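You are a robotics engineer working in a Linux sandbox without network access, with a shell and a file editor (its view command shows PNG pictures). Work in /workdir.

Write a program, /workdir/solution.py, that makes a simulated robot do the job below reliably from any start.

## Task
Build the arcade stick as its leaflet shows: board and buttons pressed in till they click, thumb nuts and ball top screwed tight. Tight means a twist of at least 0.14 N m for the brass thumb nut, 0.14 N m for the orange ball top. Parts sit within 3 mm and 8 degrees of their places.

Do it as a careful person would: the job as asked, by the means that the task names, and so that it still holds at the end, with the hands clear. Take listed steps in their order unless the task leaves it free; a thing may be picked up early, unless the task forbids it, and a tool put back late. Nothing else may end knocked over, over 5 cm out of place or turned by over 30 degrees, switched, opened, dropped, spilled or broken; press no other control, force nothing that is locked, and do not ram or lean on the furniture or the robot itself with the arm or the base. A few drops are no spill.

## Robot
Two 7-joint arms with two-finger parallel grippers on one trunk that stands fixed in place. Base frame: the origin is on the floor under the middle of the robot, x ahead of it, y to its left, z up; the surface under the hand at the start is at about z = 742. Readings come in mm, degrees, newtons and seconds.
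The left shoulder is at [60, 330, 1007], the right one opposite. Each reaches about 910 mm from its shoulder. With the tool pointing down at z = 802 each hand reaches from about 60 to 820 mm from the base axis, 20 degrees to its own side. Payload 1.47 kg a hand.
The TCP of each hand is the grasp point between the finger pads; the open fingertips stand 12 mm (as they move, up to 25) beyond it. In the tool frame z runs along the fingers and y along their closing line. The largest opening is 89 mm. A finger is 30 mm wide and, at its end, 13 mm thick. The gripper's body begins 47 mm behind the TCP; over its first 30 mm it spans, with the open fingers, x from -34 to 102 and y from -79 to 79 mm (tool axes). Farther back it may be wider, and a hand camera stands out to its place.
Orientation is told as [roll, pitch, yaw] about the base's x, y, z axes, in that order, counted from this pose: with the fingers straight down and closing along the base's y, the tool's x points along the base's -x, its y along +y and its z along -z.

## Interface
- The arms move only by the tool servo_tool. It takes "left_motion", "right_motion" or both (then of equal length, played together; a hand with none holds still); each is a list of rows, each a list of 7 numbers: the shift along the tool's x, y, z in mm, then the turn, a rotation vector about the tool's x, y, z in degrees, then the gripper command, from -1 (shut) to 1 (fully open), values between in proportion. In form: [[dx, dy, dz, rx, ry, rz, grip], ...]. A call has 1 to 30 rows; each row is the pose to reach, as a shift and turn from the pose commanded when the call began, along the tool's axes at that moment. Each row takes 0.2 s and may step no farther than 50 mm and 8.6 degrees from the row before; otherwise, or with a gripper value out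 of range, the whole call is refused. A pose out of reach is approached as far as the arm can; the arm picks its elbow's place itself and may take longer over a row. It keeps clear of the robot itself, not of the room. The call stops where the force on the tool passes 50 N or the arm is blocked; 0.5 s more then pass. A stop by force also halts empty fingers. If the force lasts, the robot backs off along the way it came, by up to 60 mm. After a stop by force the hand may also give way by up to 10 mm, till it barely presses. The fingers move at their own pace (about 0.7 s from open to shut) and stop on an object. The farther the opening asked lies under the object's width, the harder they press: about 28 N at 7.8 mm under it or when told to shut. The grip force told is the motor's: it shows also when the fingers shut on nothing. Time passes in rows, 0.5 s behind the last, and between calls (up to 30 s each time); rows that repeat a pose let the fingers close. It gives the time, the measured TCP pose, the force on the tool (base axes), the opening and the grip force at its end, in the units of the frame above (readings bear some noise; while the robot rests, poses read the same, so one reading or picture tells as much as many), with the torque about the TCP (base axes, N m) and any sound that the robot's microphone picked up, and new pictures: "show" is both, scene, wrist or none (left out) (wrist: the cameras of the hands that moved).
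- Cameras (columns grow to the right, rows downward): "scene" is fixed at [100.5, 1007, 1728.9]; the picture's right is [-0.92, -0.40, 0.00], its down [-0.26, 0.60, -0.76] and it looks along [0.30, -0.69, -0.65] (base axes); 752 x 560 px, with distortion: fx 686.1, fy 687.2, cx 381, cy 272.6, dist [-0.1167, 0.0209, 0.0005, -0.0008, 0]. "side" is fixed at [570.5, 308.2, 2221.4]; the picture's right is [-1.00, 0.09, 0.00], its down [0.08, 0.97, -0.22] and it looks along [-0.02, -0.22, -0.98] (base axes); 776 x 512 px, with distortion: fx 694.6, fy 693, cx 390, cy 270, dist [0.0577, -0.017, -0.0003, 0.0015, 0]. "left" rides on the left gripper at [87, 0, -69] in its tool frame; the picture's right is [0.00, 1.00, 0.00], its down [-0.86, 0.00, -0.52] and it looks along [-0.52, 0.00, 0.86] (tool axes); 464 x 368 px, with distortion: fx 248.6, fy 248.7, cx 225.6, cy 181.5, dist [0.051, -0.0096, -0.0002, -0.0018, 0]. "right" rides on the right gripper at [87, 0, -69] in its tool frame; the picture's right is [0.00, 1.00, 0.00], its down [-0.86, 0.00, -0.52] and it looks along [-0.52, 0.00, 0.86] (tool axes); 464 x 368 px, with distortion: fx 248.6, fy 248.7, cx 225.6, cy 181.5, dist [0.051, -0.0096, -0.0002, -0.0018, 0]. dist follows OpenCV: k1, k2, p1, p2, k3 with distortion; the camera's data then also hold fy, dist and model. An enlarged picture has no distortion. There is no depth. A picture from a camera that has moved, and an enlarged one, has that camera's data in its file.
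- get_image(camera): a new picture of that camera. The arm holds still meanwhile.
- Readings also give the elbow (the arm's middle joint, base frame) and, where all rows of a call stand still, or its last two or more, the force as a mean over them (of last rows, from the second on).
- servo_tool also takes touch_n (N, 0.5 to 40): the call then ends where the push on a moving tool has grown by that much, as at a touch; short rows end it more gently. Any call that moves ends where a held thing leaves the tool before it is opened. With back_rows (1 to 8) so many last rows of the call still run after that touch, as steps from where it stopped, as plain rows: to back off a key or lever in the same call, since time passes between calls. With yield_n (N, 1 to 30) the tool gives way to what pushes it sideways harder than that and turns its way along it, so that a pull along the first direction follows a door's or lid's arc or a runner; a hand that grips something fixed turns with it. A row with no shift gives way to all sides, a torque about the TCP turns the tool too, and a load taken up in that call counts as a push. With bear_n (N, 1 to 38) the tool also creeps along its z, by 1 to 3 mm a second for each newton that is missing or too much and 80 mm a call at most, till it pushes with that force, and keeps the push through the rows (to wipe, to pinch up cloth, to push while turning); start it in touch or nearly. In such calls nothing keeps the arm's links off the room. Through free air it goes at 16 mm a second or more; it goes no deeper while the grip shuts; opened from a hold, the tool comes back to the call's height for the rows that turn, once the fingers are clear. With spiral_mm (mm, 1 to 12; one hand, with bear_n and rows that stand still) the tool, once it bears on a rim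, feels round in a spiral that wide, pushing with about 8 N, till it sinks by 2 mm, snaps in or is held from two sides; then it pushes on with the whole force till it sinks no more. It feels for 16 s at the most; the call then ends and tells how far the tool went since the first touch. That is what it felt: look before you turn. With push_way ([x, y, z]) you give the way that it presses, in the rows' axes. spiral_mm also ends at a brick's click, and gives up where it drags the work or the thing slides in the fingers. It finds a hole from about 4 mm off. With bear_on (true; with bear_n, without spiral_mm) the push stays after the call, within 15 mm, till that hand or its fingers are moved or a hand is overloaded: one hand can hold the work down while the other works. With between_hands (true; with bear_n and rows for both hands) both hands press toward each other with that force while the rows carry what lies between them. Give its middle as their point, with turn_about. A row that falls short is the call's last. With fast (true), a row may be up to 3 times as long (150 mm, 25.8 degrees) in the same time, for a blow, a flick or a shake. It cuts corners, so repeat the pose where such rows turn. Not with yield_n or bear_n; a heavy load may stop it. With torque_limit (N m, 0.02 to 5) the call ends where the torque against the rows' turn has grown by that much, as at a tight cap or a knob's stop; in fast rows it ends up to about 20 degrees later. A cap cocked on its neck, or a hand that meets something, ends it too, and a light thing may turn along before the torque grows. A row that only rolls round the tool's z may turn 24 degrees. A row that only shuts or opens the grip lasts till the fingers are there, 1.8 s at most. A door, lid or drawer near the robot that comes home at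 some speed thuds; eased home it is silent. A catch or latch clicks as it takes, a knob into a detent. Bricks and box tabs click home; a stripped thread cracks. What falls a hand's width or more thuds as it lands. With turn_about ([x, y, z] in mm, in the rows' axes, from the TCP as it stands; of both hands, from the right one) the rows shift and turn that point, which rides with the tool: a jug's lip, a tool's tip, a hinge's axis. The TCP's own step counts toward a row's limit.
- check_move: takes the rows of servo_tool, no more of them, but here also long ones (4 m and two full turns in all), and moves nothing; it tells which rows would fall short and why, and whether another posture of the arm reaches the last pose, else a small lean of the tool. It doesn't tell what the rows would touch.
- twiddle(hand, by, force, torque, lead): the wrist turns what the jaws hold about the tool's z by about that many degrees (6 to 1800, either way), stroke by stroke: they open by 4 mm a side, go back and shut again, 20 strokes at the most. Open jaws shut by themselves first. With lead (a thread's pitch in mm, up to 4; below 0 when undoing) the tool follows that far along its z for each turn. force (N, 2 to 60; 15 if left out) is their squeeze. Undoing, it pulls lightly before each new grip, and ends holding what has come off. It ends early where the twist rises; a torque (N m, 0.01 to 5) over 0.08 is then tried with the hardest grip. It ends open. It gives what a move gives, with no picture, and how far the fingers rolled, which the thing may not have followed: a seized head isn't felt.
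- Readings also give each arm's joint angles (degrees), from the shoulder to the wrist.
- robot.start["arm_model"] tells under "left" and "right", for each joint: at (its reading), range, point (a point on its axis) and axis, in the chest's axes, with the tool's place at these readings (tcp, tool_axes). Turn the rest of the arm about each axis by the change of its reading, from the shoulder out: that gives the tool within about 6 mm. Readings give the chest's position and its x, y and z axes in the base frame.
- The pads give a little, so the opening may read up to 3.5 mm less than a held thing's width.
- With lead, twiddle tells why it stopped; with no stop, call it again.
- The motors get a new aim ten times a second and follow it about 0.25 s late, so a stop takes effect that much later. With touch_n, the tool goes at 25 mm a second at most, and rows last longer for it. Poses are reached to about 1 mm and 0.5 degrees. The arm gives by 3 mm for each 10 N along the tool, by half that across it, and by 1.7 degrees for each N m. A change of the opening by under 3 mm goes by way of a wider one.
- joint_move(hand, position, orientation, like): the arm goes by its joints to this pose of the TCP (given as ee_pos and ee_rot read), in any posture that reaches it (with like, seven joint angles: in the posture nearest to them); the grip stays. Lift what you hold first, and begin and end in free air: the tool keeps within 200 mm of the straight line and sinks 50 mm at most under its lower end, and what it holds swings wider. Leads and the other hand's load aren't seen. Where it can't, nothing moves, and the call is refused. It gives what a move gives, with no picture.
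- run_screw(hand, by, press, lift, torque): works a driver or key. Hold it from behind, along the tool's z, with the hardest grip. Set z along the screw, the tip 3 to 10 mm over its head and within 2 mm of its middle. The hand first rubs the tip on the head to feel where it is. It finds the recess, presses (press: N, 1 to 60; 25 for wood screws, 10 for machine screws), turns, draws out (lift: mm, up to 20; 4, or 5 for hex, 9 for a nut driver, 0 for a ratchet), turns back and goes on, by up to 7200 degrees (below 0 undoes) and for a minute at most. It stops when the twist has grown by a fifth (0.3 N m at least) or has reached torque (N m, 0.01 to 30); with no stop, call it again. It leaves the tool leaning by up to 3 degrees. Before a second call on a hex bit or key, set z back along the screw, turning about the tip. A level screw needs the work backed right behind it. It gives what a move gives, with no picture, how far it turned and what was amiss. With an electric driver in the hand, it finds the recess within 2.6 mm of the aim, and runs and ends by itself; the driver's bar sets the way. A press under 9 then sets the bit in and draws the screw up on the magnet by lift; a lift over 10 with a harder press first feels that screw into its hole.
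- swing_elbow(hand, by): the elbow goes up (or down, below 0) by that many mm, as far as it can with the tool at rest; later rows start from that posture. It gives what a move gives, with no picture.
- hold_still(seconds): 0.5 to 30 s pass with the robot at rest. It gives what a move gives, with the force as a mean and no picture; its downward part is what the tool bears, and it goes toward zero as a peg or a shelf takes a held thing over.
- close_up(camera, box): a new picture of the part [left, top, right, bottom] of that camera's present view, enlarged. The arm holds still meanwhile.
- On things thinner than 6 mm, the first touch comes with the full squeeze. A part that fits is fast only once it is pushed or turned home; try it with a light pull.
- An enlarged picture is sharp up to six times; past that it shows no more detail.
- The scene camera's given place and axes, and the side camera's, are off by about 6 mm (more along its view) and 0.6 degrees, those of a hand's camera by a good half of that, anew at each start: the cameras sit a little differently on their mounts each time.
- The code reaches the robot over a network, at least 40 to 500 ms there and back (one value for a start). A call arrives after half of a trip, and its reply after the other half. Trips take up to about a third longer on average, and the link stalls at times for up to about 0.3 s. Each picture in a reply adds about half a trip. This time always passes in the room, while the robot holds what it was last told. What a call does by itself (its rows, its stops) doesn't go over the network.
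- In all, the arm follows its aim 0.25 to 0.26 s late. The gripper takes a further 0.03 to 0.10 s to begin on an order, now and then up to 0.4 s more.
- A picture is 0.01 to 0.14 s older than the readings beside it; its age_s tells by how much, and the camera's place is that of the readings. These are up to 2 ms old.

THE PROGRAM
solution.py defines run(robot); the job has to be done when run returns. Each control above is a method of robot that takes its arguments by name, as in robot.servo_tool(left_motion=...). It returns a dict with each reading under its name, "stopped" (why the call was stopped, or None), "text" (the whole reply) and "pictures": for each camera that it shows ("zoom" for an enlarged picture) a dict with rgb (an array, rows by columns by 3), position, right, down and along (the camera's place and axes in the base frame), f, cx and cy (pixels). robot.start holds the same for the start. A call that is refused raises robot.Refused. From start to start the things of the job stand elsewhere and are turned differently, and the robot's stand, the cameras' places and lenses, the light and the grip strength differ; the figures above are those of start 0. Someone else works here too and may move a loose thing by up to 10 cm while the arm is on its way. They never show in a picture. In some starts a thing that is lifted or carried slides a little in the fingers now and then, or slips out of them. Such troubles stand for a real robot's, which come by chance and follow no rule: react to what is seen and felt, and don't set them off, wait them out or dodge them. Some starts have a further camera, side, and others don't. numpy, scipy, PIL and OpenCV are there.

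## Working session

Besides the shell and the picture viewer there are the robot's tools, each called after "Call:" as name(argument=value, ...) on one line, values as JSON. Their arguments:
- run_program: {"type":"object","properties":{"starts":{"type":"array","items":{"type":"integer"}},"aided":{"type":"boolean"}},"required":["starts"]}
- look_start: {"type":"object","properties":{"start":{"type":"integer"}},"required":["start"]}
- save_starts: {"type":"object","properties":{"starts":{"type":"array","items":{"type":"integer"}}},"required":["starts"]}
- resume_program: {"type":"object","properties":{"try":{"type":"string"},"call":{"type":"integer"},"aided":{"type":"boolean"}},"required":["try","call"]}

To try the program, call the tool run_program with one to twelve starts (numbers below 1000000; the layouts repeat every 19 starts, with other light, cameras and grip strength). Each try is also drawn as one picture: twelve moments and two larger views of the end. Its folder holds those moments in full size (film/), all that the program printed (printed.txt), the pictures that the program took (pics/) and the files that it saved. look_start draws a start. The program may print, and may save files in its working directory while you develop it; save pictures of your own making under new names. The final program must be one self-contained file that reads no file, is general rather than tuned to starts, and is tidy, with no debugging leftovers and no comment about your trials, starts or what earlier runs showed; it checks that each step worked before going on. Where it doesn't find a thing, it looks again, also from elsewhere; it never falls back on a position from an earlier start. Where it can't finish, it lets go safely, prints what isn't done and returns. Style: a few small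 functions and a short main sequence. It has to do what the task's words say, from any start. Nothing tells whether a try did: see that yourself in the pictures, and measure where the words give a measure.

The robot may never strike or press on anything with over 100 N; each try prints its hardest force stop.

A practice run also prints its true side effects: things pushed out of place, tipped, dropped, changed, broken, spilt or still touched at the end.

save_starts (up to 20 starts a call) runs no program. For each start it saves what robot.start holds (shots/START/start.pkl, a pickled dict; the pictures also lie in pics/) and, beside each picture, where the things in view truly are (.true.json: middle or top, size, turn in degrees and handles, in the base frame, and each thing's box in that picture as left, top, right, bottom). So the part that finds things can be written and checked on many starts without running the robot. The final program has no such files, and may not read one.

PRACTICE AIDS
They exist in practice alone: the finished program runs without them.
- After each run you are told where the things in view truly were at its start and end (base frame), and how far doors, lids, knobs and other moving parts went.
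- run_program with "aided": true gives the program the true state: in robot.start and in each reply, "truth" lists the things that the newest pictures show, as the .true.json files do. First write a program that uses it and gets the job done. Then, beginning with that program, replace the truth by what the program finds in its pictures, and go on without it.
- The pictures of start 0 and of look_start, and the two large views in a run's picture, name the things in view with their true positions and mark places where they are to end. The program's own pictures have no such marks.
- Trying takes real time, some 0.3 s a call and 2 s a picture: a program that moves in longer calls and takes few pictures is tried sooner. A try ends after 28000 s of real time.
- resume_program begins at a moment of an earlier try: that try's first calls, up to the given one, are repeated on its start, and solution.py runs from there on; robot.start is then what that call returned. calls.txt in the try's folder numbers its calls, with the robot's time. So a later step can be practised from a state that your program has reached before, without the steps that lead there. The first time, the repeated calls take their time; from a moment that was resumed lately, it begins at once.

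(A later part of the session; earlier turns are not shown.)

Call:
run_program(starts=[17,2,0,5,12,10,11,13,4,9,15,1])

```text
start 17: the program ran to its end; ended at 235 s after 218 calls; force stops 0; side effects: none; picture: runs/014_start17/film.png
truly, at the start (base frame, mm): arcade stick case middle [364.0, -220.0, 775.0], turned -89.0 degrees; lever unit middle [514.0, -134.0, 783.0], turned 139.0 degrees; top panel middle [354.0, 68.0, 763.0], turned -97.0 degrees; orange shaft sleeve middle [671.0, 191.0, 757.0], turned -68.0 degrees; black dust washer middle [575.0, 98.0, 763.0], turned 90.0 degrees; green encoder board middle [567.0, 12.0, 766.0], turned -90.0 degrees; brass thumb nut middle [635.0, 260.0, 748.0], turned -143.0 degrees; brass thumb nut middle [497.0, -3.0, 756.0], turned -23.0 degrees; brass thumb nut middle [555.0, 271.0, 748.0], turned 135.0 degrees; brass thumb nut middle [406.0, 286.0, 748.0], turned 169.0 degrees; red arcade button middle [555.0, -301.0, 759.0], turned 75.0 degrees; red arcade button middle [527.0, -242.0, 759.0], turned -143.0 degrees; yellow arcade button middle [539.0, -61.0, 759.0], turned 93.0 degrees; yellow arcade button middle [435.0, -454.0, 759.0], turned -140.0 degrees; green arcade button middle [636.0, -384.0, 759.0], turned 115.0 degrees; green arcade button middle [530.0, -387.0, 759.0], turned -57.0 degrees
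truly, at the end (base frame, mm): arcade stick case middle [364.0, -220.0, 775.0], turned -89.0 degrees; lever unit middle [514.0, -134.0, 783.0], turned 139.0 degrees; top panel middle [364.0, -144.0, 806.0], turned -85.0 degrees; orange shaft sleeve middle [671.0, 191.0, 757.0], turned -68.0 degrees; black dust washer middle [575.0, 98.0, 763.0], turned 90.0 degrees; green encoder board middle [567.0, 12.0, 766.0], turned -90.0 degrees; brass thumb nut middle [635.0, 260.0, 748.0], turned -143.0 degrees; brass thumb nut middle [497.0, -3.0, 756.0], turned -23.0 degrees; brass thumb nut middle [555.0, 271.0, 748.0], turned 135.0 degrees; brass thumb nut middle [406.0, 286.0, 748.0], turned 169.0 degrees; red arcade button middle [340.0, -328.0, 765.0], turned 151.0 degrees; red arcade button middle [389.0, -210.0, 811.0], turned -158.0 degrees; yellow arcade button middle [539.0, -61.0, 759.0], turned 93.0 degrees; yellow arcade button middle [435.0, -454.0, 759.0], turned -140.0 degrees; green arcade button middle [636.0, -384.0, 759.0], turned 115.0 degrees; green arcade button middle [530.0, -387.0, 759.0], turned -57.0 degrees

start 2: the program ran to its end; ended at 242 s after 158 calls; force stops 0; side effects: none; picture: runs/014_start2/film.png
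truly, at the start (base frame, mm): arcade stick case middle [384.0, -181.0, 775.0], turned -88.0 degrees; lever unit middle [539.0, -21.0, 783.0], turned -90.0 degrees; top panel middle [358.0, 116.0, 763.0], turned -99.0 degrees; orange shaft sleeve middle [635.0, -6.0, 757.0], turned 22.0 degrees; black dust washer middle [575.0, 148.0, 763.0], turned 90.0 degrees; green encoder board middle [567.0, 62.0, 766.0], turned -90.0 degrees; brass thumb nut middle [563.0, 409.0, 748.0], turned -149.0 degrees; brass thumb nut middle [639.0, 164.0, 748.0], turned 18.0 degrees; brass thumb nut middle [652.0, 311.0, 748.0], turned -88.0 degrees; brass thumb nut middle [581.0, -119.0, 748.0], turned 37.0 degrees; red arcade button middle [607.0, -185.0, 759.0], turned 79.0 degrees; red arcade button middle [694.0, -240.0, 759.0], turned 152.0 degrees; yellow arcade button middle [517.0, -174.0, 759.0], turned 143.0 degrees; yellow arcade button middle [517.0, -336.0, 759.0], turned -93.0 degrees; green arcade button middle [418.0, -390.0, 759.0], turned 169.0 degrees; green arcade button middle [517.0, -98.0, 759.0], turned -160.0 degrees
truly, at the end (base frame, mm): arcade stick case middle [383.0, -182.0, 775.0], turned -88.0 degrees; lever unit middle [539.0, -21.0, 783.0], turned -90.0 degrees; top panel middle [383.0, -182.0, 793.0], turned -88.0 degrees; orange shaft sleeve middle [635.0, -6.0, 757.0], turned 22.0 degrees; black dust washer middle [575.0, 148.0, 763.0], turned 90.0 degrees; green encoder board middle [567.0, 62.0, 766.0], turned -90.0 degrees; brass thumb nut middle [563.0, 409.0, 748.0], turned -149.0 degrees; brass thumb nut middle [639.0, 164.0, 748.0], turned 18.0 degrees; brass thumb nut middle [652.0, 311.0, 748.0], turned -88.0 degrees; brass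 thumb nut middle [455.0, -297.0, 802.0], turned 20.0 degrees; red arcade button middle [607.0, -185.0, 759.0], turned 79.0 degrees; red arcade button middle [694.0, -240.0, 759.0], turned 152.0 degrees; yellow arcade button middle [517.0, -174.0, 759.0], turned 143.0 degrees; yellow arcade button middle [517.0, -336.0, 759.0], turned -93.0 degrees; green arcade button middle [418.0, -390.0, 759.0], turned 169.0 degrees; green arcade button middle [517.0, -98.0, 759.0], turned -160.0 degrees

start 0: the program ran to its end; ended at 416 s after 230 calls; force stops 0; side effects: none; picture: runs/014_start0/film.png
truly, at the start (base frame, mm): arcade stick case middle [375.0, -163.0, 775.0], turned -90.0 degrees; lever unit middle [523.0, -57.0, 783.0], turned -90.0 degrees; top panel middle [380.0, 115.0, 763.0], turned -90.0 degrees; orange shaft sleeve middle [458.0, 290.0, 757.0], turned 15.0 degrees; black dust washer middle [575.0, 148.0, 763.0], turned 90.0 degrees; green encoder board middle [567.0, 62.0, 766.0], turned -90.0 degrees; brass thumb nut middle [665.0, 253.0, 748.0], turned 161.0 degrees; brass thumb nut middle [531.0, 306.0, 750.0], turned 68.0 degrees; brass thumb nut middle [400.0, 278.0, 748.0], turned -171.0 degrees; brass thumb nut middle [671.0, 324.0, 748.0], turned -62.0 degrees; red arcade button middle [718.0, -419.0, 759.0], turned 163.0 degrees; red arcade button middle [583.0, -352.0, 759.0], turned -109.0 degrees; yellow arcade button middle [598.0, -104.0, 759.0], turned 165.0 degrees; yellow arcade button middle [517.0, -363.0, 759.0], turned 47.0 degrees; green arcade button middle [555.0, -185.0, 759.0], turned 87.0 degrees; green arcade button middle [624.0, -281.0, 759.0], turned -156.0 degrees
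truly, at the end (base frame, mm): arcade stick case middle [375.0, -163.0, 775.0], turned -90.0 degrees; lever unit middle [371.0, -83.0, 790.0], turned -91.0 degrees; top panel middle [380.0, 115.0, 763.0], turned -90.0 degrees; orange shaft sleeve middle [370.0, -83.0, 806.0], turned 7.0 degrees; black dust washer middle [370.0, -83.0, 792.0], turned 88.0 degrees; green encoder board middle [567.0, 62.0, 766.0], turned -90.0 degrees; brass thumb nut middle [665.0, 253.0, 748.0], turned 161.0 degrees; brass thumb nut middle [531.0, 306.0, 750.0], turned 68.0 degrees; brass thumb nut middle [400.0, 278.0, 748.0], turned -171.0 degrees; brass thumb nut middle [671.0, 324.0, 748.0], turned -62.0 degrees; red arcade button middle [718.0, -419.0, 759.0], turned 163.0 degrees; red arcade button middle [583.0, -352.0, 759.0], turned -109.0 degrees; yellow arcade button middle [598.0, -104.0, 759.0], turned 165.0 degrees; yellow arcade button middle [517.0, -363.0, 759.0], turned 47.0 degrees; green arcade button middle [555.0, -185.0, 759.0], turned 87.0 degrees; green arcade button middle [624.0, -281.0, 759.0], turned -156.0 degrees

start 5: the program ran to its end; ended at 105 s after 98 calls; force stops 0; side effects: none; picture: runs/014_start5/film.png
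truly, at the start (base frame, mm): arcade stick case middle [363.0, -236.0, 775.0], turned 85.0 degrees; lever unit middle [518.0, -98.0, 783.0], turned -6.0 degrees; top panel middle [382.0, 64.0, 763.0], turned -90.0 degrees; orange shaft sleeve middle [522.0, 21.0, 765.0], turned 65.0 degrees; black dust washer middle [569.0, 111.0, 763.0], turned 91.0 degrees; green encoder board middle [562.0, 24.0, 766.0], turned -89.0 degrees; brass thumb nut middle [556.0, 199.0, 756.0], turned 33.0 degrees; brass thumb nut middle [626.0, 131.0, 748.0], turned -84.0 degrees; brass thumb nut middle [689.0, 220.0, 748.0], turned -116.0 degrees; brass thumb nut middle [509.0, 118.0, 756.0], turned 93.0 degrees; red arcade button middle [709.0, -367.0, 759.0], turned -57.0 degrees; red arcade button middle [633.0, -506.0, 759.0], turned 13.0 degrees; yellow arcade button middle [561.0, -179.0, 759.0], turned 85.0 degrees; yellow arcade button middle [606.0, -437.0, 759.0], turned -112.0 degrees; green arcade button middle [540.0, -403.0, 759.0], turned 83.0 degrees; green arcade button middle [632.0, -170.0, 759.0], turned 98.0 degrees
truly, at the end (base frame, mm): arcade stick case middle [391.0, -237.0, 775.0], turned -96.0 degrees; lever unit middle [518.0, -98.0, 783.0], turned -6.0 degrees; top panel middle [382.0, 64.0, 763.0], turned -90.0 degrees; orange shaft sleeve middle [522.0, 21.0, 765.0], turned 65.0 degrees; black dust washer middle [569.0, 111.0, 763.0], turned 91.0 degrees; green encoder board middle [562.0, 24.0, 766.0], turned -89.0 degrees; brass thumb nut middle [556.0, 199.0, 756.0], turned 33.0 degrees; brass thumb nut middle [626.0, 131.0, 748.0], turned -84.0 degrees; brass thumb nut middle [689.0, 220.0, 748.0], turned -116.0 degrees; brass thumb nut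 middle [509.0, 118.0, 756.0], turned 93.0 degrees; red arcade button middle [709.0, -367.0, 759.0], turned -57.0 degrees; red arcade button middle [633.0, -506.0, 759.0], turned 13.0 degrees; yellow arcade button middle [561.0, -179.0, 759.0], turned 85.0 degrees; yellow arcade button middle [606.0, -437.0, 759.0], turned -112.0 degrees; green arcade button middle [540.0, -403.0, 759.0], turned 83.0 degrees; green arcade button middle [632.0, -170.0, 759.0], turned 98.0 degrees

start 12: the program ran to its end; ended at 112 s after 104 calls; force stops 0; side effects: none; picture: runs/014_start12/film.png
truly, at the start (base frame, mm): arcade stick case middle [322.0, -209.0, 775.0], turned 81.0 degrees; lever unit middle [475.0, 20.0, 783.0], turned 40.0 degrees; top panel middle [324.0, 187.0, 763.0], turned -83.0 degrees; orange shaft sleeve middle [359.0, 381.0, 757.0], turned -78.0 degrees; black dust washer middle [524.0, 213.0, 763.0], turned 90.0 degrees; green encoder board middle [515.0, 127.0, 766.0], turned -90.0 degrees; brass thumb nut middle [503.0, 275.0, 756.0], turned -154.0 degrees; brass thumb nut middle [733.0, 323.0, 748.0], turned 33.0 degrees; brass thumb nut middle [626.0, 311.0, 748.0], turned 109.0 degrees; brass thumb nut middle [468.0, 216.0, 756.0], turned -103.0 degrees; red arcade button middle [607.0, -285.0, 759.0], turned 97.0 degrees; red arcade button middle [474.0, -214.0, 759.0], turned -152.0 degrees; yellow arcade button middle [392.0, -4.0, 759.0], turned -177.0 degrees; yellow arcade button middle [548.0, -243.0, 759.0], turned -152.0 degrees; green arcade button middle [610.0, -230.0, 759.0], turned 17.0 degrees; green arcade button middle [310.0, 0.0, 759.0], turned -156.0 degrees
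truly, at the end (base frame, mm): arcade stick case middle [322.0, -209.0, 775.0], turned 81.0 degrees; lever unit middle [475.0, 20.0, 783.0], turned 40.0 degrees; top panel middle [324.0, 187.0, 763.0], turned -83.0 degrees; orange shaft sleeve middle [359.0, 381.0, 757.0], turned -78.0 degrees; black dust washer middle [524.0, 213.0, 763.0], turned 90.0 degrees; green encoder board middle [515.0, 127.0, 766.0], turned -90.0 degrees; brass thumb nut middle [503.0, 275.0, 756.0], turned -154.0 degrees; brass thumb nut middle [733.0, 323.0, 748.0], turned 33.0 degrees; brass thumb nut middle [626.0, 311.0, 748.0], turned 109.0 degrees; brass thumb nut middle [468.0, 216.0, 756.0], turned -103.0 degrees; red arcade button middle [607.0, -285.0, 759.0], turned 97.0 degrees; red arcade button middle [474.0, -214.0, 759.0], turned -152.0 degrees; yellow arcade button middle [392.0, -4.0, 759.0], turned -177.0 degrees; yellow arcade button middle [548.0, -243.0, 759.0], turned -152.0 degrees; green arcade button middle [610.0, -230.0, 759.0], turned 17.0 degrees; green arcade button middle [310.0, 0.0, 759.0], turned -156.0 degrees

start 10: the program ran to its end; ended at 82 s after 94 calls; force stops 0; side effects: none; picture: runs/014_start10/film.png
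truly, at the start (base frame, mm): arcade stick case middle [323.0, -187.0, 775.0], turned -92.0 degrees; lever unit middle [459.0, -81.0, 783.0], turned 177.0 degrees; top panel middle [309.0, 119.0, 763.0], turned -92.0 degrees; orange shaft sleeve middle [426.0, 57.0, 757.0], turned -7.0 degrees; black dust washer middle [552.0, 120.0, 763.0], turned 89.0 degrees; green encoder board middle [543.0, 35.0, 766.0], turned -91.0 degrees; brass thumb nut middle [523.0, 346.0, 748.0], turned 129.0 degrees; brass thumb nut middle [481.0, 275.0, 752.0], turned 147.0 degrees; brass thumb nut middle [546.0, 157.0, 756.0], turned 127.0 degrees; brass thumb nut middle [370.0, 340.0, 748.0], turned 156.0 degrees; red arcade button middle [511.0, -164.0, 759.0], turned -100.0 degrees; red arcade button middle [457.0, -175.0, 759.0], turned 176.0 degrees; yellow arcade button middle [280.0, -373.0, 759.0], turned -137.0 degrees; yellow arcade button middle [358.0, -409.0, 759.0], turned 6.0 degrees; green arcade button middle [492.0, -259.0, 759.0], turned -57.0 degrees; green arcade button middle [544.0, -101.0, 759.0], turned 73.0 degrees
truly, at the end (base frame, mm): arcade stick case middle [323.0, -187.0, 775.0], turned -92.0 degrees; lever unit middle [459.0, -81.0, 783.0], turned 177.0 degrees; top panel middle [309.0, 119.0, 763.0], turned -92.0 degrees; orange shaft sleeve middle [426.0, 57.0, 757.0], turned -7.0 degrees; black dust washer middle [552.0, 120.0, 763.0], turned 89.0 degrees; green encoder board middle [543.0, 35.0, 766.0], turned -91.0 degrees; brass thumb nut middle [523.0, 346.0, 748.0], turned 129.0 degrees; brass thumb nut middle [481.0, 275.0, 752.0], turned 147.0 degrees; brass thumb nut middle [546.0, 157.0, 756.0], turned 127.0 degrees; brass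 thumb nut middle [370.0, 340.0, 748.0], turned 156.0 degrees; red arcade button middle [511.0, -164.0, 759.0], turned -100.0 degrees; red arcade button middle [457.0, -175.0, 759.0], turned 176.0 degrees; yellow arcade button middle [280.0, -373.0, 759.0], turned -137.0 degrees; yellow arcade button middle [358.0, -409.0, 759.0], turned 6.0 degrees; green arcade button middle [492.0, -259.0, 759.0], turned -57.0 degrees; green arcade button middle [544.0, -101.0, 759.0], turned 73.0 degrees

start 11: the program ran to its end; ended at 106 s after 94 calls; force stops 0; side effects: none; picture: runs/014_start11/film.png
truly, at the start (base frame, mm): arcade stick case middle [320.0, -284.0, 775.0], turned -93.0 degrees; lever unit middle [467.0, -126.0, 783.0], turned -7.0 degrees; top panel middle [299.0, 7.0, 763.0], turned -95.0 degrees; orange shaft sleeve middle [564.0, -134.0, 757.0], turned 118.0 degrees; black dust washer middle [525.0, 48.0, 763.0], turned 90.0 degrees; green encoder board middle [517.0, -38.0, 766.0], turned -90.0 degrees; brass thumb nut middle [592.0, 202.0, 748.0], turned 7.0 degrees; brass thumb nut middle [452.0, 206.0, 753.0], turned -2.0 degrees; brass thumb nut middle [591.0, 274.0, 748.0], turned 175.0 degrees; brass thumb nut middle [520.0, 238.0, 748.0], turned -50.0 degrees; red arcade button middle [531.0, -252.0, 759.0], turned 78.0 degrees; red arcade button middle [474.0, -315.0, 759.0], turned -130.0 degrees; yellow arcade button middle [545.0, -188.0, 759.0], turned 21.0 degrees; yellow arcade button middle [538.0, -511.0, 759.0], turned 85.0 degrees; green arcade button middle [374.0, -497.0, 759.0], turned -151.0 degrees; green arcade button middle [633.0, -448.0, 759.0], turned 111.0 degrees
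truly, at the end (base frame, mm): arcade stick case middle [320.0, -284.0, 775.0], turned -93.0 degrees; lever unit middle [467.0, -126.0, 783.0], turned -7.0 degrees; top panel middle [299.0, 7.0, 763.0], turned -95.0 degrees; orange shaft sleeve middle [564.0, -134.0, 757.0], turned 118.0 degrees; black dust washer middle [525.0, 48.0, 763.0], turned 90.0 degrees; green encoder board middle [517.0, -38.0, 766.0], turned -90.0 degrees; brass thumb nut middle [592.0, 202.0, 748.0], turned 7.0 degrees; brass thumb nut middle [452.0, 206.0, 753.0], turned -2.0 degrees; brass thumb nut middle [591.0, 274.0, 748.0], turned 175.0 degrees; brass thumb nut middle [520.0, 238.0, 748.0], turned -50.0 degrees; red arcade button middle [531.0, -252.0, 759.0], turned 78.0 degrees; red arcade button middle [474.0, -315.0, 759.0], turned -130.0 degrees; yellow arcade button middle [545.0, -188.0, 759.0], turned 21.0 degrees; yellow arcade button middle [538.0, -511.0, 759.0], turned 85.0 degrees; green arcade button middle [374.0, -497.0, 759.0], turned -151.0 degrees; green arcade button middle [633.0, -448.0, 759.0], turned 111.0 degrees

start 13: the program ran to its end; ended at 112 s after 94 calls; force stops 0; side effects: none; picture: runs/014_start13/film.png
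truly, at the start (base frame, mm): arcade stick case middle [332.0, -62.0, 775.0], turned 90.0 degrees; lever unit middle [477.0, 50.0, 783.0], turned -85.0 degrees; top panel middle [309.0, 225.0, 763.0], turned -97.0 degrees; orange shaft sleeve middle [573.0, 279.0, 757.0], turned -60.0 degrees; black dust washer middle [525.0, 248.0, 763.0], turned 90.0 degrees; green encoder board middle [517.0, 162.0, 766.0], turned -90.0 degrees; brass thumb nut middle [613.0, 318.0, 748.0], turned 54.0 degrees; brass thumb nut middle [447.0, 188.0, 756.0], turned -97.0 degrees; brass thumb nut middle [461.0, 446.0, 748.0], turned -72.0 degrees; brass thumb nut middle [562.0, 324.0, 753.0], turned -88.0 degrees; red arcade button middle [459.0, -271.0, 759.0], turned 94.0 degrees; red arcade button middle [651.0, -225.0, 759.0], turned 136.0 degrees; yellow arcade button middle [552.0, 83.0, 759.0], turned -136.0 degrees; yellow arcade button middle [522.0, -140.0, 759.0], turned -131.0 degrees; green arcade button middle [466.0, -44.0, 759.0], turned 153.0 degrees; green arcade button middle [455.0, -195.0, 759.0], turned -86.0 degrees
truly, at the end (base frame, mm): arcade stick case middle [332.0, -62.0, 775.0], turned 90.0 degrees; lever unit middle [477.0, 50.0, 783.0], turned -85.0 degrees; top panel middle [309.0, 225.0, 763.0], turned -97.0 degrees; orange shaft sleeve middle [573.0, 279.0, 757.0], turned -60.0 degrees; black dust washer middle [525.0, 248.0, 763.0], turned 90.0 degrees; green encoder board middle [517.0, 162.0, 766.0], turned -90.0 degrees; brass thumb nut middle [613.0, 318.0, 748.0], turned 54.0 degrees; brass thumb nut middle [447.0, 188.0, 756.0], turned -97.0 degrees; brass thumb nut middle [461.0, 446.0, 748.0], turned -72.0 degrees; brass thumb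 nut middle [562.0, 324.0, 753.0], turned -88.0 degrees; red arcade button middle [459.0, -271.0, 759.0], turned 94.0 degrees; red arcade button middle [651.0, -225.0, 759.0], turned 136.0 degrees; yellow arcade button middle [552.0, 83.0, 759.0], turned -136.0 degrees; yellow arcade button middle [522.0, -140.0, 759.0], turned -131.0 degrees; green arcade button middle [466.0, -44.0, 759.0], turned 153.0 degrees; green arcade button middle [455.0, -195.0, 759.0], turned -86.0 degrees

start 4: the program ran to its end; ended at 79 s after 79 calls; force stops 0; side effects: none; picture: runs/014_start4/film.png
truly, at the start (base frame, mm): arcade stick case middle [465.0, -231.0, 775.0], turned -94.0 degrees; lever unit middle [635.0, -82.0, 783.0], turned -112.0 degrees; top panel middle [449.0, 94.0, 763.0], turned -90.0 degrees; orange shaft sleeve middle [518.0, 253.0, 757.0], turned 149.0 degrees; black dust washer middle [675.0, 98.0, 763.0], turned 90.0 degrees; green encoder board middle [667.0, 12.0, 766.0], turned -90.0 degrees; brass thumb nut middle [766.0, 226.0, 748.0], turned 154.0 degrees; brass thumb nut middle [744.0, 136.0, 748.0], turned -30.0 degrees; brass thumb nut middle [612.0, 294.0, 748.0], turned -157.0 degrees; brass thumb nut middle [622.0, 163.0, 756.0], turned -92.0 degrees; red arcade button middle [741.0, 31.0, 759.0], turned -81.0 degrees; red arcade button middle [826.0, -306.0, 759.0], turned 44.0 degrees; yellow arcade button middle [640.0, -267.0, 759.0], turned 49.0 degrees; yellow arcade button middle [517.0, -421.0, 759.0], turned -78.0 degrees; green arcade button middle [730.0, -401.0, 759.0], turned 11.0 degrees; green arcade button middle [656.0, -337.0, 759.0], turned 40.0 degrees
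truly, at the end (base frame, mm): arcade stick case middle [465.0, -231.0, 775.0], turned -94.0 degrees; lever unit middle [635.0, -82.0, 783.0], turned -112.0 degrees; top panel middle [449.0, 94.0, 763.0], turned -90.0 degrees; orange shaft sleeve middle [518.0, 253.0, 757.0], turned 149.0 degrees; black dust washer middle [675.0, 98.0, 763.0], turned 90.0 degrees; green encoder board middle [667.0, 12.0, 766.0], turned -90.0 degrees; brass thumb nut middle [766.0, 226.0, 748.0], turned 154.0 degrees; brass thumb nut middle [744.0, 136.0, 748.0], turned -30.0 degrees; brass thumb nut middle [612.0, 294.0, 748.0], turned -157.0 degrees; brass thumb nut middle [622.0, 163.0, 756.0], turned -92.0 degrees; red arcade button middle [741.0, 31.0, 759.0], turned -81.0 degrees; red arcade button middle [826.0, -306.0, 759.0], turned 44.0 degrees; yellow arcade button middle [640.0, -267.0, 759.0], turned 49.0 degrees; yellow arcade button middle [517.0, -421.0, 759.0], turned -78.0 degrees; green arcade button middle [730.0, -401.0, 759.0], turned 11.0 degrees; green arcade button middle [656.0, -337.0, 759.0], turned 40.0 degrees

start 9: the program ran to its end; ended at 78 s after 79 calls; force stops 0; side effects: none; picture: runs/014_start9/film.png
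truly, at the start (base frame, mm): arcade stick case middle [422.0, -324.0, 775.0], turned -86.0 degrees; lever unit middle [697.0, -446.0, 783.0], turned -92.0 degrees; top panel middle [404.0, -36.0, 763.0], turned -86.0 degrees; orange shaft sleeve middle [736.0, 132.0, 757.0], turned 59.0 degrees; black dust washer middle [622.0, 51.0, 763.0], turned 91.0 degrees; green encoder board middle [615.0, -35.0, 766.0], turned -89.0 degrees; brass thumb nut middle [558.0, 143.0, 756.0], turned 46.0 degrees; brass thumb nut middle [796.0, 218.0, 748.0], turned -20.0 degrees; brass thumb nut middle [700.0, 12.0, 748.0], turned -30.0 degrees; brass thumb nut middle [729.0, 233.0, 748.0], turned -28.0 degrees; red arcade button middle [586.0, -267.0, 759.0], turned 5.0 degrees; red arcade button middle [640.0, -535.0, 759.0], turned 3.0 degrees; yellow arcade button middle [557.0, -201.0, 759.0], turned -84.0 degrees; yellow arcade button middle [617.0, -417.0, 759.0], turned 18.0 degrees; green arcade button middle [589.0, -334.0, 759.0], turned 28.0 degrees; green arcade button middle [698.0, -299.0, 759.0], turned 164.0 degrees
truly, at the end (base frame, mm): arcade stick case middle [422.0, -324.0, 775.0], turned -86.0 degrees; lever unit middle [697.0, -446.0, 783.0], turned -92.0 degrees; top panel middle [404.0, -36.0, 763.0], turned -86.0 degrees; orange shaft sleeve middle [736.0, 132.0, 757.0], turned 59.0 degrees; black dust washer middle [622.0, 51.0, 763.0], turned 91.0 degrees; green encoder board middle [615.0, -35.0, 766.0], turned -89.0 degrees; brass thumb nut middle [558.0, 143.0, 756.0], turned 46.0 degrees; brass thumb nut middle [796.0, 218.0, 748.0], turned -20.0 degrees; brass thumb nut middle [700.0, 12.0, 748.0], turned -30.0 degrees; brass thumb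 nut middle [729.0, 233.0, 748.0], turned -28.0 degrees; red arcade button middle [586.0, -267.0, 759.0], turned 5.0 degrees; red arcade button middle [640.0, -535.0, 759.0], turned 3.0 degrees; yellow arcade button middle [557.0, -201.0, 759.0], turned -84.0 degrees; yellow arcade button middle [617.0, -417.0, 759.0], turned 18.0 degrees; green arcade button middle [589.0, -334.0, 759.0], turned 28.0 degrees; green arcade button middle [698.0, -299.0, 759.0], turned 164.0 degrees

start 15: the program ran to its end; ended at 80 s after 79 calls; force stops 0; side effects: none; picture: runs/014_start15/film.png
truly, at the start (base frame, mm): arcade stick case middle [310.0, -205.0, 775.0], turned -92.0 degrees; lever unit middle [651.0, 286.0, 783.0], turned -175.0 degrees; top panel middle [312.0, 145.0, 763.0], turned -98.0 degrees; orange shaft sleeve middle [578.0, 265.0, 757.0], turned 24.0 degrees; black dust washer middle [525.0, 148.0, 763.0], turned 90.0 degrees; green encoder board middle [517.0, 62.0, 766.0], turned -90.0 degrees; brass thumb nut middle [462.0, 155.0, 756.0], turned -118.0 degrees; brass thumb nut middle [447.0, -67.0, 748.0], turned 169.0 degrees; brass thumb nut middle [465.0, 38.0, 756.0], turned 36.0 degrees; brass thumb nut middle [543.0, -37.0, 748.0], turned -37.0 degrees; red arcade button middle [515.0, -359.0, 759.0], turned -178.0 degrees; red arcade button middle [533.0, -103.0, 759.0], turned -91.0 degrees; yellow arcade button middle [546.0, -168.0, 759.0], turned 168.0 degrees; yellow arcade button middle [607.0, -391.0, 759.0], turned 59.0 degrees; green arcade button middle [423.0, -375.0, 759.0], turned -64.0 degrees; green arcade button middle [446.0, -225.0, 759.0], turned -31.0 degrees
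truly, at the end (base frame, mm): arcade stick case middle [310.0, -205.0, 775.0], turned -92.0 degrees; lever unit middle [651.0, 286.0, 783.0], turned -175.0 degrees; top panel middle [312.0, 145.0, 763.0], turned -98.0 degrees; orange shaft sleeve middle [578.0, 265.0, 757.0], turned 24.0 degrees; black dust washer middle [525.0, 148.0, 763.0], turned 90.0 degrees; green encoder board middle [517.0, 62.0, 766.0], turned -90.0 degrees; brass thumb nut middle [462.0, 155.0, 756.0], turned -118.0 degrees; brass thumb nut middle [447.0, -67.0, 748.0], turned 169.0 degrees; brass thumb nut middle [465.0, 38.0, 756.0], turned 36.0 degrees; brass thumb nut middle [543.0, -37.0, 748.0], turned -37.0 degrees; red arcade button middle [515.0, -359.0, 759.0], turned -178.0 degrees; red arcade button middle [533.0, -103.0, 759.0], turned -91.0 degrees; yellow arcade button middle [546.0, -168.0, 759.0], turned 168.0 degrees; yellow arcade button middle [607.0, -391.0, 759.0], turned 59.0 degrees; green arcade button middle [423.0, -375.0, 759.0], turned -64.0 degrees; green arcade button middle [446.0, -225.0, 759.0], turned -31.0 degrees

start 1: the program ran to its end; ended at 93 s after 79 calls; force stops 0; side effects: none; picture: runs/014_start1/film.png
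truly, at the start (base frame, mm): arcade stick case middle [342.0, -184.0, 775.0], turned -94.0 degrees; lever unit middle [483.0, -36.0, 783.0], turned -85.0 degrees; top panel middle [305.0, 109.0, 763.0], turned -85.0 degrees; orange shaft sleeve middle [422.0, 10.0, 757.0], turned -39.0 degrees; black dust washer middle [525.0, 148.0, 763.0], turned 90.0 degrees; green encoder board middle [517.0, 62.0, 766.0], turned -90.0 degrees; brass thumb nut middle [350.0, 315.0, 748.0], turned 138.0 degrees; brass thumb nut middle [560.0, 327.0, 748.0], turned -42.0 degrees; brass thumb nut middle [599.0, 243.0, 748.0], turned -108.0 degrees; brass thumb nut middle [511.0, -109.0, 748.0], turned 28.0 degrees; red arcade button middle [538.0, -197.0, 759.0], turned -152.0 degrees; red arcade button middle [545.0, -264.0, 759.0], turned 100.0 degrees; yellow arcade button middle [464.0, -111.0, 759.0], turned 90.0 degrees; yellow arcade button middle [450.0, -439.0, 759.0], turned 61.0 degrees; green arcade button middle [389.0, -380.0, 759.0], turned -67.0 degrees; green arcade button middle [585.0, -54.0, 759.0], turned -59.0 degrees
truly, at the end (base frame, mm): arcade stick case middle [342.0, -184.0, 775.0], turned -94.0 degrees; lever unit middle [483.0, -36.0, 783.0], turned -85.0 degrees; top panel middle [305.0, 109.0, 763.0], turned -85.0 degrees; orange shaft sleeve middle [422.0, 10.0, 757.0], turned -39.0 degrees; black dust washer middle [525.0, 148.0, 763.0], turned 90.0 degrees; green encoder board middle [517.0, 62.0, 766.0], turned -90.0 degrees; brass thumb nut middle [350.0, 315.0, 748.0], turned 138.0 degrees; brass thumb nut middle [560.0, 327.0, 748.0], turned -42.0 degrees; brass thumb nut middle [599.0, 243.0, 748.0], turned -108.0 degrees; brass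 thumb nut middle [511.0, -109.0, 748.0], turned 28.0 degrees; red arcade button middle [538.0, -197.0, 759.0], turned -152.0 degrees; red arcade button middle [545.0, -264.0, 759.0], turned 100.0 degrees; yellow arcade button middle [464.0, -111.0, 759.0], turned 90.0 degrees; yellow arcade button middle [450.0, -439.0, 759.0], turned 61.0 degrees; green arcade button middle [389.0, -380.0, 759.0], turned -67.0 degrees; green arcade button middle [585.0, -54.0, 759.0], turned -59.0 degrees
```

```bash
cd /workdir; for d in runs/014_*; do echo $d $(grep calibrated $d/log.txt | cut -c1-30) $(grep '^end' $d/log.txt | cut -c1-22) $(grep -m2 'yaw.*tilt' $d/log.txt); done
```

```text
runs/014_start0 calibrated [138] t 86.4 [367.6 end [685] t 415.1 [ 37 [379.86 114.99 762. ] yaw -89.8 tilt 0.0 0.8463373083475298 [379.85 114.96 762. ] yaw -90.1 tilt 0.0 0.8774193548387097
runs/014_start1 calibrated [134] t 83.6 [290.9 end [142] t 92.9 [ 400 [305.04 108.72 762. ] yaw -85.4 tilt 0.0 0.8603760445682451 [305.05 108.81 762. ] yaw -85.4 tilt 0.0 0.85969868173258
runs/014_start10 calibrated [115] t 59.4 [294.1 end [144] t 81.6 [ 394 [308.84 119.39 762. ] yaw -91.7 tilt 0.0 0.8569523174391463 [308.8 119.37 762. ] yaw -91.8 tilt 0.0 0.8324459755715627
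runs/014_start11 calibrated [128] t 79.6 [285.2 end [160] t 105.6 [ 39 [298.45 6.83 762. ] yaw -94.7 tilt 0.0 0.8782249742002064 [298.37 6.76 762. ] yaw -94.8 tilt 0.0 0.8589015151515151
runs/014_start12 calibrated [116] t 69.3 [308.7 end [165] t 111.9 [ 39 [323.53 186.71 762. ] yaw -82.8 tilt 0.0 0.8020833333333334 [323.61 186.72 762. ] yaw -82.7 tilt 0.0 0.8118226600985222
runs/014_start13 calibrated [144] t 83.7 [294. end [176] t 110.4 [ 39 [308.99 225.01 762. ] yaw -97.2 tilt 0.0 0.8134070490670352 [308.78 224.85 762. ] yaw -97.0 tilt 0.0 0.8490057296932929
runs/014_start15 calibrated [122] t 70.5 [298.1 end [130] t 79.5 [ 400 [311.6 145.39 762. ] yaw -98.3 tilt 0.0 0.8229131463332207 [311.58 145.44 762. ] yaw -98.4 tilt 0.0 0.7220447284345048
runs/014_start17 calibrated [130] t 71.4 [339.6 end [374] t 234.6 [ 38 [353.78 68.24 762. ] yaw -97.2 tilt 0.0 0.8977701543739279 [353.81 68.18 762. ] yaw -97.3 tilt 0.0 0.867966048412449
runs/014_start2 calibrated [130] t 70.4 [337.9 end [539] t 241.7 [ 45 [357.6 115.76 762. ] yaw -98.4 tilt 0.0 0.8401450230718523 [357.73 115.88 762. ] yaw -98.4 tilt 0.0 0.8748008920038228
runs/014_start4 calibrated [125] t 69.4 [433.3 end [132] t 78.5 [ 400 [448.36 93.8 762. ] yaw -89.6 tilt 0.0 0.7786941580756014 [448.51 93.77 762. ] yaw -89.6 tilt 0.0 0.7632010495244342
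runs/014_start5 calibrated [121] t 67.9 [366.6 end [169] t 104.9 [ 44 [381.75 63.78 762. ] yaw -90.2 tilt 0.0 0.7933743169398907 [381.53 63.79 762. ] yaw -90.3 tilt 0.0 0.8010568852968605
runs/014_start9 calibrated [120] t 69.6 [ 391. end [127] t 77.8 [ 399 [403.75 -35.79 762. ] yaw -86.3 tilt 0.0 0.7055129099790649 [403.83 -35.7 762. ] yaw -86.3 tilt 0.0 0.8830465264499682
```

```bash
cd /workdir
f(){ sed -n '/calibrated/,$p' runs/014_start$1/log.txt | sed 's/the force on the tool changed.*/TOUCH/; s/T \[[^]]*\] open/open/; s/  */ /g' | cut -c1-170; }; echo 17; f 17 | head -22; echo 0; f 0 | head -24
```

```text
17
calibrated [130] t 71.4 [339.6 -1.4 995.6] [ -0.2 25.3 179.9] F [ 0.1 0.5 -0.2] open 88.8 0.1 
case [ 364.03 -220.22 742. ] yaw -89.0 tilt 0.0 0.76
down l [147] t 89.5 [364.9 155.9 775.3] [-5.1 0.1 -7.3] F [ 0.8 0. -0.8] open 88.9 0.1 
down r [147] t 89.5 [342.7 -18.7 775.2] [ 5.1 -0.2 -7.2] F [ 0.5 0.1 -0.1] open 88.8 0.1 
in l [150] t 91.2 [364.4 153.3 774.9] [-4.8 0.1 -7.2] F [1.1 7.1 1.9] open 88.9 0.4 
in r [150] t 91.2 [342.9 -17.9 774.9] [ 4.5 0. -7.5] F [-0.9 -5.7 0.6] open 88.8 0.1 
in l [153] t 92.7 [364. 153.1 774.8] [-4.7 0.2 -7. ] F [ 1.9 10.8 0.2] open 89.4 0.4 
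in r [153] t 92.7 [343.3 -17.9 774.6] [ 4.2 0.1 -7.5] F [-1.6 -9.6 0.4] open 88.8 0.6 
in l [155] t 94.0 [363.5 152.9 774.8] [-4.4 0.2 -7. ] F [ 2. 12.9 2.8] open 89.4 0.0 
in r [155] t 94.0 [343.3 -18.1 774.5] [ 4.1 0.1 -7.4] F [ -2.3 -12. 1.8] open 89.3 0.2 
up [353.55 67.4 844.62] yaw -96.9 tilt 0.4 0.7986111111111112 in case [-287.76 -5.49 102.62] yaw -7.9 tilt 0.4
over [ 362.33 -219.39 845.57] yaw -89.7 tilt 2.1 0.17849898580121704 in case [ -0.86 -1.68 103.57] yaw -0.7 tilt 2.1
near [ 362.56 -220.87 814.11] yaw -90.3 tilt 1.5 0.2736625514403292 in case [ 0.62 -1.48 72.11] yaw -1.3 tilt 1.5
down l [177] t 103.8 [364.4 -68.1 820. ] [-4.9 2.2 0.2] F [-0.1 2.8 1.3] open 88.8 0.0 stopped in row 3 (left hand): TOUCH
down r [177] t 103.8 [ 365. -240.9 822. ] [ 3.2 2. -0.8] F [-0.2 -2.2 0.2] open 88.8 0.4 stopped in row 3 (left hand): TOUCH
placed [ 364.97 -217.48 792.23] yaw -89.7 tilt 1.6 0.23698193411264612 in case [-2.72 0.99 50.23] yaw -0.7 tilt 1.6
button [ 526.47 -242.13 742. ] yaw -143.0 tilt 0.0 0.76
at grasp [202] t 124.7 [ 526.9 -242.4 785.2] [-0.2 -0.1 0.3] F [ 0.2 -0.8 -0.4] open 46.5 0.0 
shut [203] t 126.1 [ 526.5 -241.4 785.5] [-0.2 -0.1 0.2] F [ 0.5 -1.1 0.8] open 33.6 20.7 
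lifted [205] t 128.1 [ 526.6 -242. 809.8] [-0.1 -0.1 0.2] F [-0.4 -0.2 0.1] open 33.6 20.9 
button held [ 0.11 -0.58 43.5 ] [-0.55 0.31 43.65] [-0.57 -0.67 0. ] 0.59
panel [ 364.77 -217.9 792. ] yaw -90.0 tilt 0.0 0.22
0
calibrated [138] t 86.4 [367.6 43.6 993.7] [ 0.1 24.6 -179.7] F [-0.2 0. 0. ] open 88.8 0.1 
case [ 374.81 -162.8 742. ] yaw -89.8 tilt 0.0 0.76
lever [523.36 -56.64 742. ] yaw -89.6 tilt 0.0 0.67
at grasp [162] t 108.7 [522.9 -56.6 789.2] [ 0.1 0. -89.6] F [0.2 0.7 0.8] open 69.9 0.1 
shut [164] t 110.4 [522.9 -56.6 789. ] [ -0.3 -0.2 -89.6] F [-0.6 0.5 0.6] open 55.9 27.8 
lifted [166] t 111.9 [524. -56. 813.8] [ -0.4 -0.2 -89.6] F [-0.3 -0.2 -1.3] open 55.9 27.2 
lever held [ 0.12 0.71 47. ] [ 0.32 0.01 46.56] [-0.02 0.45 0.13] 0.7
in [186] t 124.5 [369.9 -82.9 805.6] [ -0.1 -0.3 -89.7] F [-0.4 -0.3 -0.8] open 55.9 28.0 stopped in row 3 (right hand): TOUCH
down l [200] t 138.5 [380.5 202.6 786.8] [-5.2 0.1 -0.1] F [-0.4 0.4 -0.3] open 88.8 0.0 stopped in row 8 (right hand): TOUCH
down r [200] t 138.5 [379.2 27.3 788. ] [ 5.3 -0.3 -0.1] F [0. 1.9 1.7] open 88.3 0.0 stopped in row 8 (right hand): TOUCH
in l [202] t 140.3 [381.5 197.4 787.8] [-4.8 0.2 -0.1] F [ 0.3 0.1 -0.1] open 88.8 0.1 
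in r [202] t 140.3 [379.2 30.5 788.7] [ 5.3 -0.3 -0.2] F [ 0.1 0.4 -0.3] open 88.3 0.1 
in l [204] t 142.2 [381. 192.8 788. ] [-4.8 0.3 -0.1] F [ 0.2 -0.5 0.2] open 88.8 0.0 
in r [204] t 142.2 [379.4 35.7 789.6] [ 5.3 -0.3 -0.2] F [ 0.3 -0.3 0.7] open 88.3 0.1 
in l [206] t 144.0 [380.8 188.1 788. ] [-4.9 0.3 -0.1] F [ 0.2 1.6 -0.2] open 88.8 0.1 
in r [206] t 144.0 [379.5 39.3 790.1] [ 5.5 -0.3 -0.2] F [-0.1 -1.3 0.8] open 88.3 0.0 
in l [208] t 145.9 [380.6 186.7 787.9] [-5.5 0.4 0.3] F [ 0.4 7.9 -0.4] open 88.0 0.0 
in r [208] t 145.9 [380.3 40.9 789.8] [ 6. -0.3 -0.3] F [-0.8 -8.8 0.9] open 87.3 0.0 
in l [209] t 147.3 [380.1 186. 788.1] [-5.5 0.5 0.4] F [ 0.5 11.3 -1.2] open 87.7 0.2 
in r [209] t 147.3 [380.2 40.8 789.5] [ 6.2 -0.3 -0.3] F [ -1.1 -10.3 0.8] open 87.3 0.1 
up [377.5 115.24 847.01] yaw -89.4 tilt 3.3 0.15041782729805014 in case [-278.03 3.45 105.01] yaw 0.4 tilt 3.3
over [ 375.11 -162.83 846.34] yaw -89.0 tilt 2.0 0.22807017543859648 in case [ 0.04 0.3 104.34] yaw 0.8 tilt 2.0
near [ 374.71 -160.1 813.7 ] yaw -90.3 tilt 1.6 0.18930041152263374 in case [-2.7 -0.09 71.7 ] yaw -0.5 tilt 1.6
down l [230] t 160.3 [377.3 -97.5 811.8] [-4.8 -1.3 -0.4] F [ 2.5 3. -2.8] open 88.6 0.1 
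```

```bash
cd /workdir && sed -n 72,100p runs/014_start17/calls.txt | tr '\n' ';'; ls runs/014_start17/pics runs/014_start17/film | tr '\n' ' '; f(){ sed -n '/calibrated/,$p' runs/014_start$1/log.txt | sed 's/the force on the tool changed.*/TOUCH/; s/T \[[^]]*\] open/open/; s/  */ /g' | cut -c1-170; }; echo; f 0 | tail -n +26 | head -32;  grep turn runs/014_start0/log.txt | cut -c1-170
```

```text
72 67.7 s close_up;73 69.3 s servo_tool;74 69.5 s close_up;75 71.4 s servo_tool;76 71.6 s close_up;77 73.4 s servo_tool;78 76.6 s servo_tool;79 79.5 s servo_tool;80 80.8 s servo_tool;81 81.0 s close_up;82 83.6 s servo_tool;83 85.5 s servo_tool;84 87.1 s servo_tool;85 89.5 s servo_tool;86 91.2 s servo_tool;87 92.7 s servo_tool;88 94.0 s servo_tool;89 95.7 s servo_tool;90 95.9 s close_up;91 96.2 s close_up;92 99.1 s servo_tool;93 99.3 s close_up;94 99.6 s close_up;95 101.7 s servo_tool;96 101.9 s close_up;97 102.2 s close_up;98 103.8 s servo_tool;99 105.2 s servo_tool;100 107.5 s servo_tool;runs/014_start17/film: 00_0s.png 01_18s.png 02_39s.png 03_57s.png 04_77s.png 05_96s.png 06_108s.png 07_128s.png 08_151s.png 09_179s.png 10_211s.png 11_235s.png  runs/014_start17/pics: 000_left.json 000_left.png 000_right.json 000_right.png 000_scene.json 000_scene.png 000_side.json 000_side.png 002_zoom.json 002_zoom.png 003_zoom.json 003_zoom.png 004_zoom.json 004_zoom.png 005_zoom.json 005_zoom.png 006_zoom.json 006_zoom.png 007_zoom.json 007_zoom.png 008_zoom.json 008_zoom.png 009_zoom.json 009_zoom.png 010_zoom.json 010_zoom.png 011_zoom.json 011_zoom.png 014_zoom.json 014_zoom.png 015_zoom.json 015_zoom.png 016_zoom.json 016_zoom.png 017_zoom.json 017_zoom.png 018_zoom.json 018_zoom.png 019_zoom.json 019_zoom.png 020_zoom.json 020_zoom.png 021_zoom.json 021_zoom.png 022_zoom.json 022_zoom.png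 023_zoom.json 023_zoom.png 025_zoom.json 025_zoom.png 027_zoom.json 027_zoom.png 028_zoom.json 028_zoom.png 029_zoom.json 029_zoom.png 030_zoom.json 030_zoom.png 031_zoom.json 031_zoom.png 032_zoom.json 032_zoom.png 033_zoom.json 033_zoom.png 034_zoom.json 034_zoom.png 035_zoom.json 035_zoom.png 038_zoom.json 038_zoom.png 039_zoom.json 039_zoom.png 040_zoom.json 040_zoom.png 041_zoom.json 041_zoom.png 042_zoom.json 042_zoom.png 043_zoom.json 043_zoom.png 044_zoom.json 044_zoom.png 045_zoom.json 045_zoom.png 046_zoom.json 046_zoom.png 047_zoom.json 047_zoom.png 051_zoom.json 051_zoom.png 053_zoom.json 053_zoom.png 056_zoom.json 056_zoom.png 058_zoom.json 058_zoom.png 061_zoom.json 061_zoom.png 063_zoom.json 063_zoom.png 065_zoom.json 065_zoom.png 072_zoom.json 072_zoom.png 075_zoom.json 075_zoom.png 077_zoom.json 077_zoom.png 080_zoom.json 080_zoom.png 082_zoom.json 082_zoom.png 085_zoom.json 085_zoom.png 087_zoom.json 087_zoom.png 093_zoom.json 093_zoom.png 105_zoom.json 105_zoom.png 106_zoom.json 106_zoom.png 108_zoom.json 108_zoom.png 109_zoom.json 109_zoom.png 112_zoom.json 112_zoom.png 113_zoom.json 113_zoom.png 118_zoom.json 118_zoom.png 119_zoom.json 119_zoom.png 125_zoom.json 125_zoom.png 138_zoom.json 138_zoom.png 142_zoom.json 142_zoom.png 150_zoom.json 150_zoom.png 155_zoom.json 155_zoom.png 167_zoom.json 167_zoom.png 172_zoom.json 172_zoom.png 183_zoom.json 183_zoom.png 187_zoom.json 187_zoom.png 195_zoom.json 195_zoom.png 199_zoom.json 199_zoom.png 205_zoom.json 205_zoom.png 209_zoom.json 209_zoom.png 221_zoom.json 221_zoom.png 225_zoom.json 225_zoom.png 229_zoom.json 229_zoom.png 233_zoom.json 233_zoom.png 249_zoom.json 249_zoom.png 
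placed [ 374.95 -162.26 788.03] yaw -89.7 tilt 1.6 0.27570921985815605 in case [-0.54 0.15 46.03] yaw 0.1 tilt 1.6
sleeve [458.1 290.01 742. ] yaw 14.9 tilt 0.0 0.81
at grasp [254] t 184.3 [458.8 289.1 781.4] [-0.1 0.1 0.2] F [-0.8 -0.6 -0.1] open 26.7 0.2 
shut [256] t 185.6 [458.9 289.2 781.3] [0. 0.1 0.2] F [0.9 0. 0.1] open 12.4 27.5 
lifted [258] t 187.0 [458.9 289.7 806.5] [-0.1 0. 0.2] F [-0.6 0.6 -0.1] open 12.4 27.6 
sleeve held [ 0.73 0.81 39.3 ] [ 0.6 0.22 38.21] [ 0.09 -0.19 0. ] 0.86
panel [ 374.29 -163.53 792. ] yaw -90.0 tilt 0.0 0.21
above [269] t 195.0 [370.9 -84.1 874.3] [ 0.2 0.1 -0.2] F [-0.1 -0.4 -0.3] open 12.4 27.4 
in [274] t 197.6 [371.3 -83.6 858.8] [-0.1 0. -0.2] F [-0.9 0.2 0.1] open 12.4 28.1 stopped in row 6 (left hand): TOUCH
sleeve at [-80.09 -3.62 28.59] yaw 104.5 tilt 0.3
rests at [-79.92 -2.99 3.15] yaw -0.0 tilt 0.1 0.5098039215686274
washer [575.36 148.43 762. ] yaw 89.9 tilt 0.0 0.69
at grasp [295] t 216.1 [575.3 148.6 784.2] [-0.3 0.1 0.1] F [ 0.8 0.6 -0.5] open 51.4 0.0 
shut [296] t 217.3 [574.9 147.8 784.2] [ 0.4 -0.1 0. ] F [-1. 0.4 0.8] open 38.3 28.2 
lifted [299] t 218.8 [574.4 149.3 809.8] [ 0.4 -0.1 0.1] F [0. 0.5 0.5] open 38.3 27.3 
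washer held [-0.42 0.48 22.2 ] [-0.3 0.24 22.09] [-0.18 -0.41 -0. ] 0.85
panel [ 375.24 -163.76 792. ] yaw -89.4 tilt 0.0 0.22
above [314] t 227.2 [369.9 -83.8 858.5] [-0.2 0. 0. ] F [-0.7 0.5 -0.5] open 38.3 28.3 
in [323] t 230.7 [370.3 -84.5 815.9] [-0.1 0. 0. ] F [-0.6 0.2 0.5] open 38.3 28.1 
washer at [-79.5 -3.78 1.81] yaw 179.2 tilt 0.4
rests at [-79.93 -3.79 -0.13] yaw -0.0 tilt 0.0 0.7168141592920354
ball [614.45 387.8 742. ] yaw -0.0 tilt 0.0 0.83
ball [614.25 387.77 742. ] yaw -0.1 tilt 0.0 0.82
at grasp [357] t 256.6 [614.2 388.3 774. ] [0. 0.1 0.1] F [-0.5 0.4 -0.7] open 48.9 0.1 
shut [359] t 257.9 [614.1 388.9 774.7] [0. 0. 0.1] F [-0.9 -0.6 3.1] open 34.2 28.2 
lifted [361] t 259.3 [614. 387.3 799.6] [0.1 0. 0. ] F [ 0.7 -0.8 -1. ] open 34.2 27.9 
ball held [-0.15 -1.13 32.7 ] [ 0.45 0.16 32.52] [ 0.36 -0.17 -0. ] 0.79
panel [ 375.38 -163.25 792. ] yaw -89.7 tilt 0.0 0.2
above [383] t 271.1 [371.6 -83.5 867.8] [ 0. -0.1 0. ] F [ 0.2 0.3 -1.3] open 34.2 27.9 
bear [391] t 274.1 [371.8 -83.2 858.5] [ 0. -0.1 0. ] F [-1.7 0.3 0.4] open 34.2 27.8 
ball at [-80.23 -3.58 33.98] yaw 89.7 tilt 0.1
bear [398] t 276.5 [371.4 -82.9 858.4] [-0.1 -0.2 -0.1] F [ 0.7 -0.6 3.6] open 34.2 27.7 
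turn 0 [622] t 389.0 [370.  -82.8 857.9] [-0.2 -0.7 57.8] F [ 2.7 -0.5 -0.1] T [ 0.05 -0.06  0.27] open 34.0 27.6 
turn 1 [627] t 390.7 [370.1 -82.7 857.9] [-0.1 -0.3 54.5] F [1.1 0.1 0.5] T [-0.03 -0.06  0.65] open 34.7 27.9 
turn 2 [630] t 392.3 [369.7 -83.2 857.5] [ 0.3 -0.5 50.3] F [-1.1 -2.4  0.8] T [-0.09  0.05  0.54] open 34.7 28.3 
turn 3 [636] t 394.7 [370.2 -82.5 857.4] [ 0.2 -0.8 46.3] F [1.9 1.  0.7] T [ 0.06 -0.06  0.51] open 34.7 27.3 
turn 4 [640] t 396.4 [369.3 -83.4 857.5] [ 0.1 -0.5 42. ] F [ 2.1  1.1 -0.1] T [-0.03 -0.05  0.47] open 34.3 27.7 
turn 5 [644] t 398.0 [369.9 -82.7 857.6] [-0.1 -0.4 38.6] F [ 2.9 -1.4  0. ] T [-0.03 -0.06  0.61] open 34.1 27.9 
turn 6 [648] t 399.7 [369.8 -82.7 857.5] [ 0.  -0.7 34.5] F [3.2 0.  0.7] T [-0.05 -0.12  0.74] open 34.7 28.0 
turn 7 [652] t 401.3 [369.  -83.2 857.3] [ 0.3 -0.8 30.5] F [ 1.8 -1.8  0.1] T [-0.08 -0.05  0.65] open 34.9 28.4 
turn 8 [658] t 403.7 [368.8 -83.3 857.3] [ 0.4 -0.1 26.3] F [-3.  -0.9  0.1] T [-0.04  0.1   0.46] open 34.9 27.9 
turn 9 [662] t 405.4 [370.3 -82.7 857.4] [ 0.3 -0.5 22.6] F [ 0.7 -1.3 -0.4] T [-0.04  0.01  0.55] open 34.9 28.2 
turn 10 [666] t 407.0 [369.9 -82.8 857.3] [ 0.3 -0.6 18.2] F [ 1.4  0.6 -0.2] T [ 0.04 -0.1   0.5 ] open 34.6 28.0 
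turn 11 [671] t 408.7 [369.4 -82.8 857. ] [ 0.3 -0.6 14.4] F [ 0.  -0.8  0.3] T [0.02 0.02 0.67] open 34.6 27.9 
turn 12 [674] t 410.3 [369.9 -82.3 857.1] [ 0.1 -0.7 10.5] F [ 1.4 -2.3  0.4] T [-0.06 -0.02  0.62] open 34.9 28.3 
turn 13 [678] t 412.0 [369.  -82.6 857.1] [ 0.5 -0.7  6.2] F [-1.   0.1 -0.4] T [0.11 0.01 0.56] open 34.9 28.0 
```

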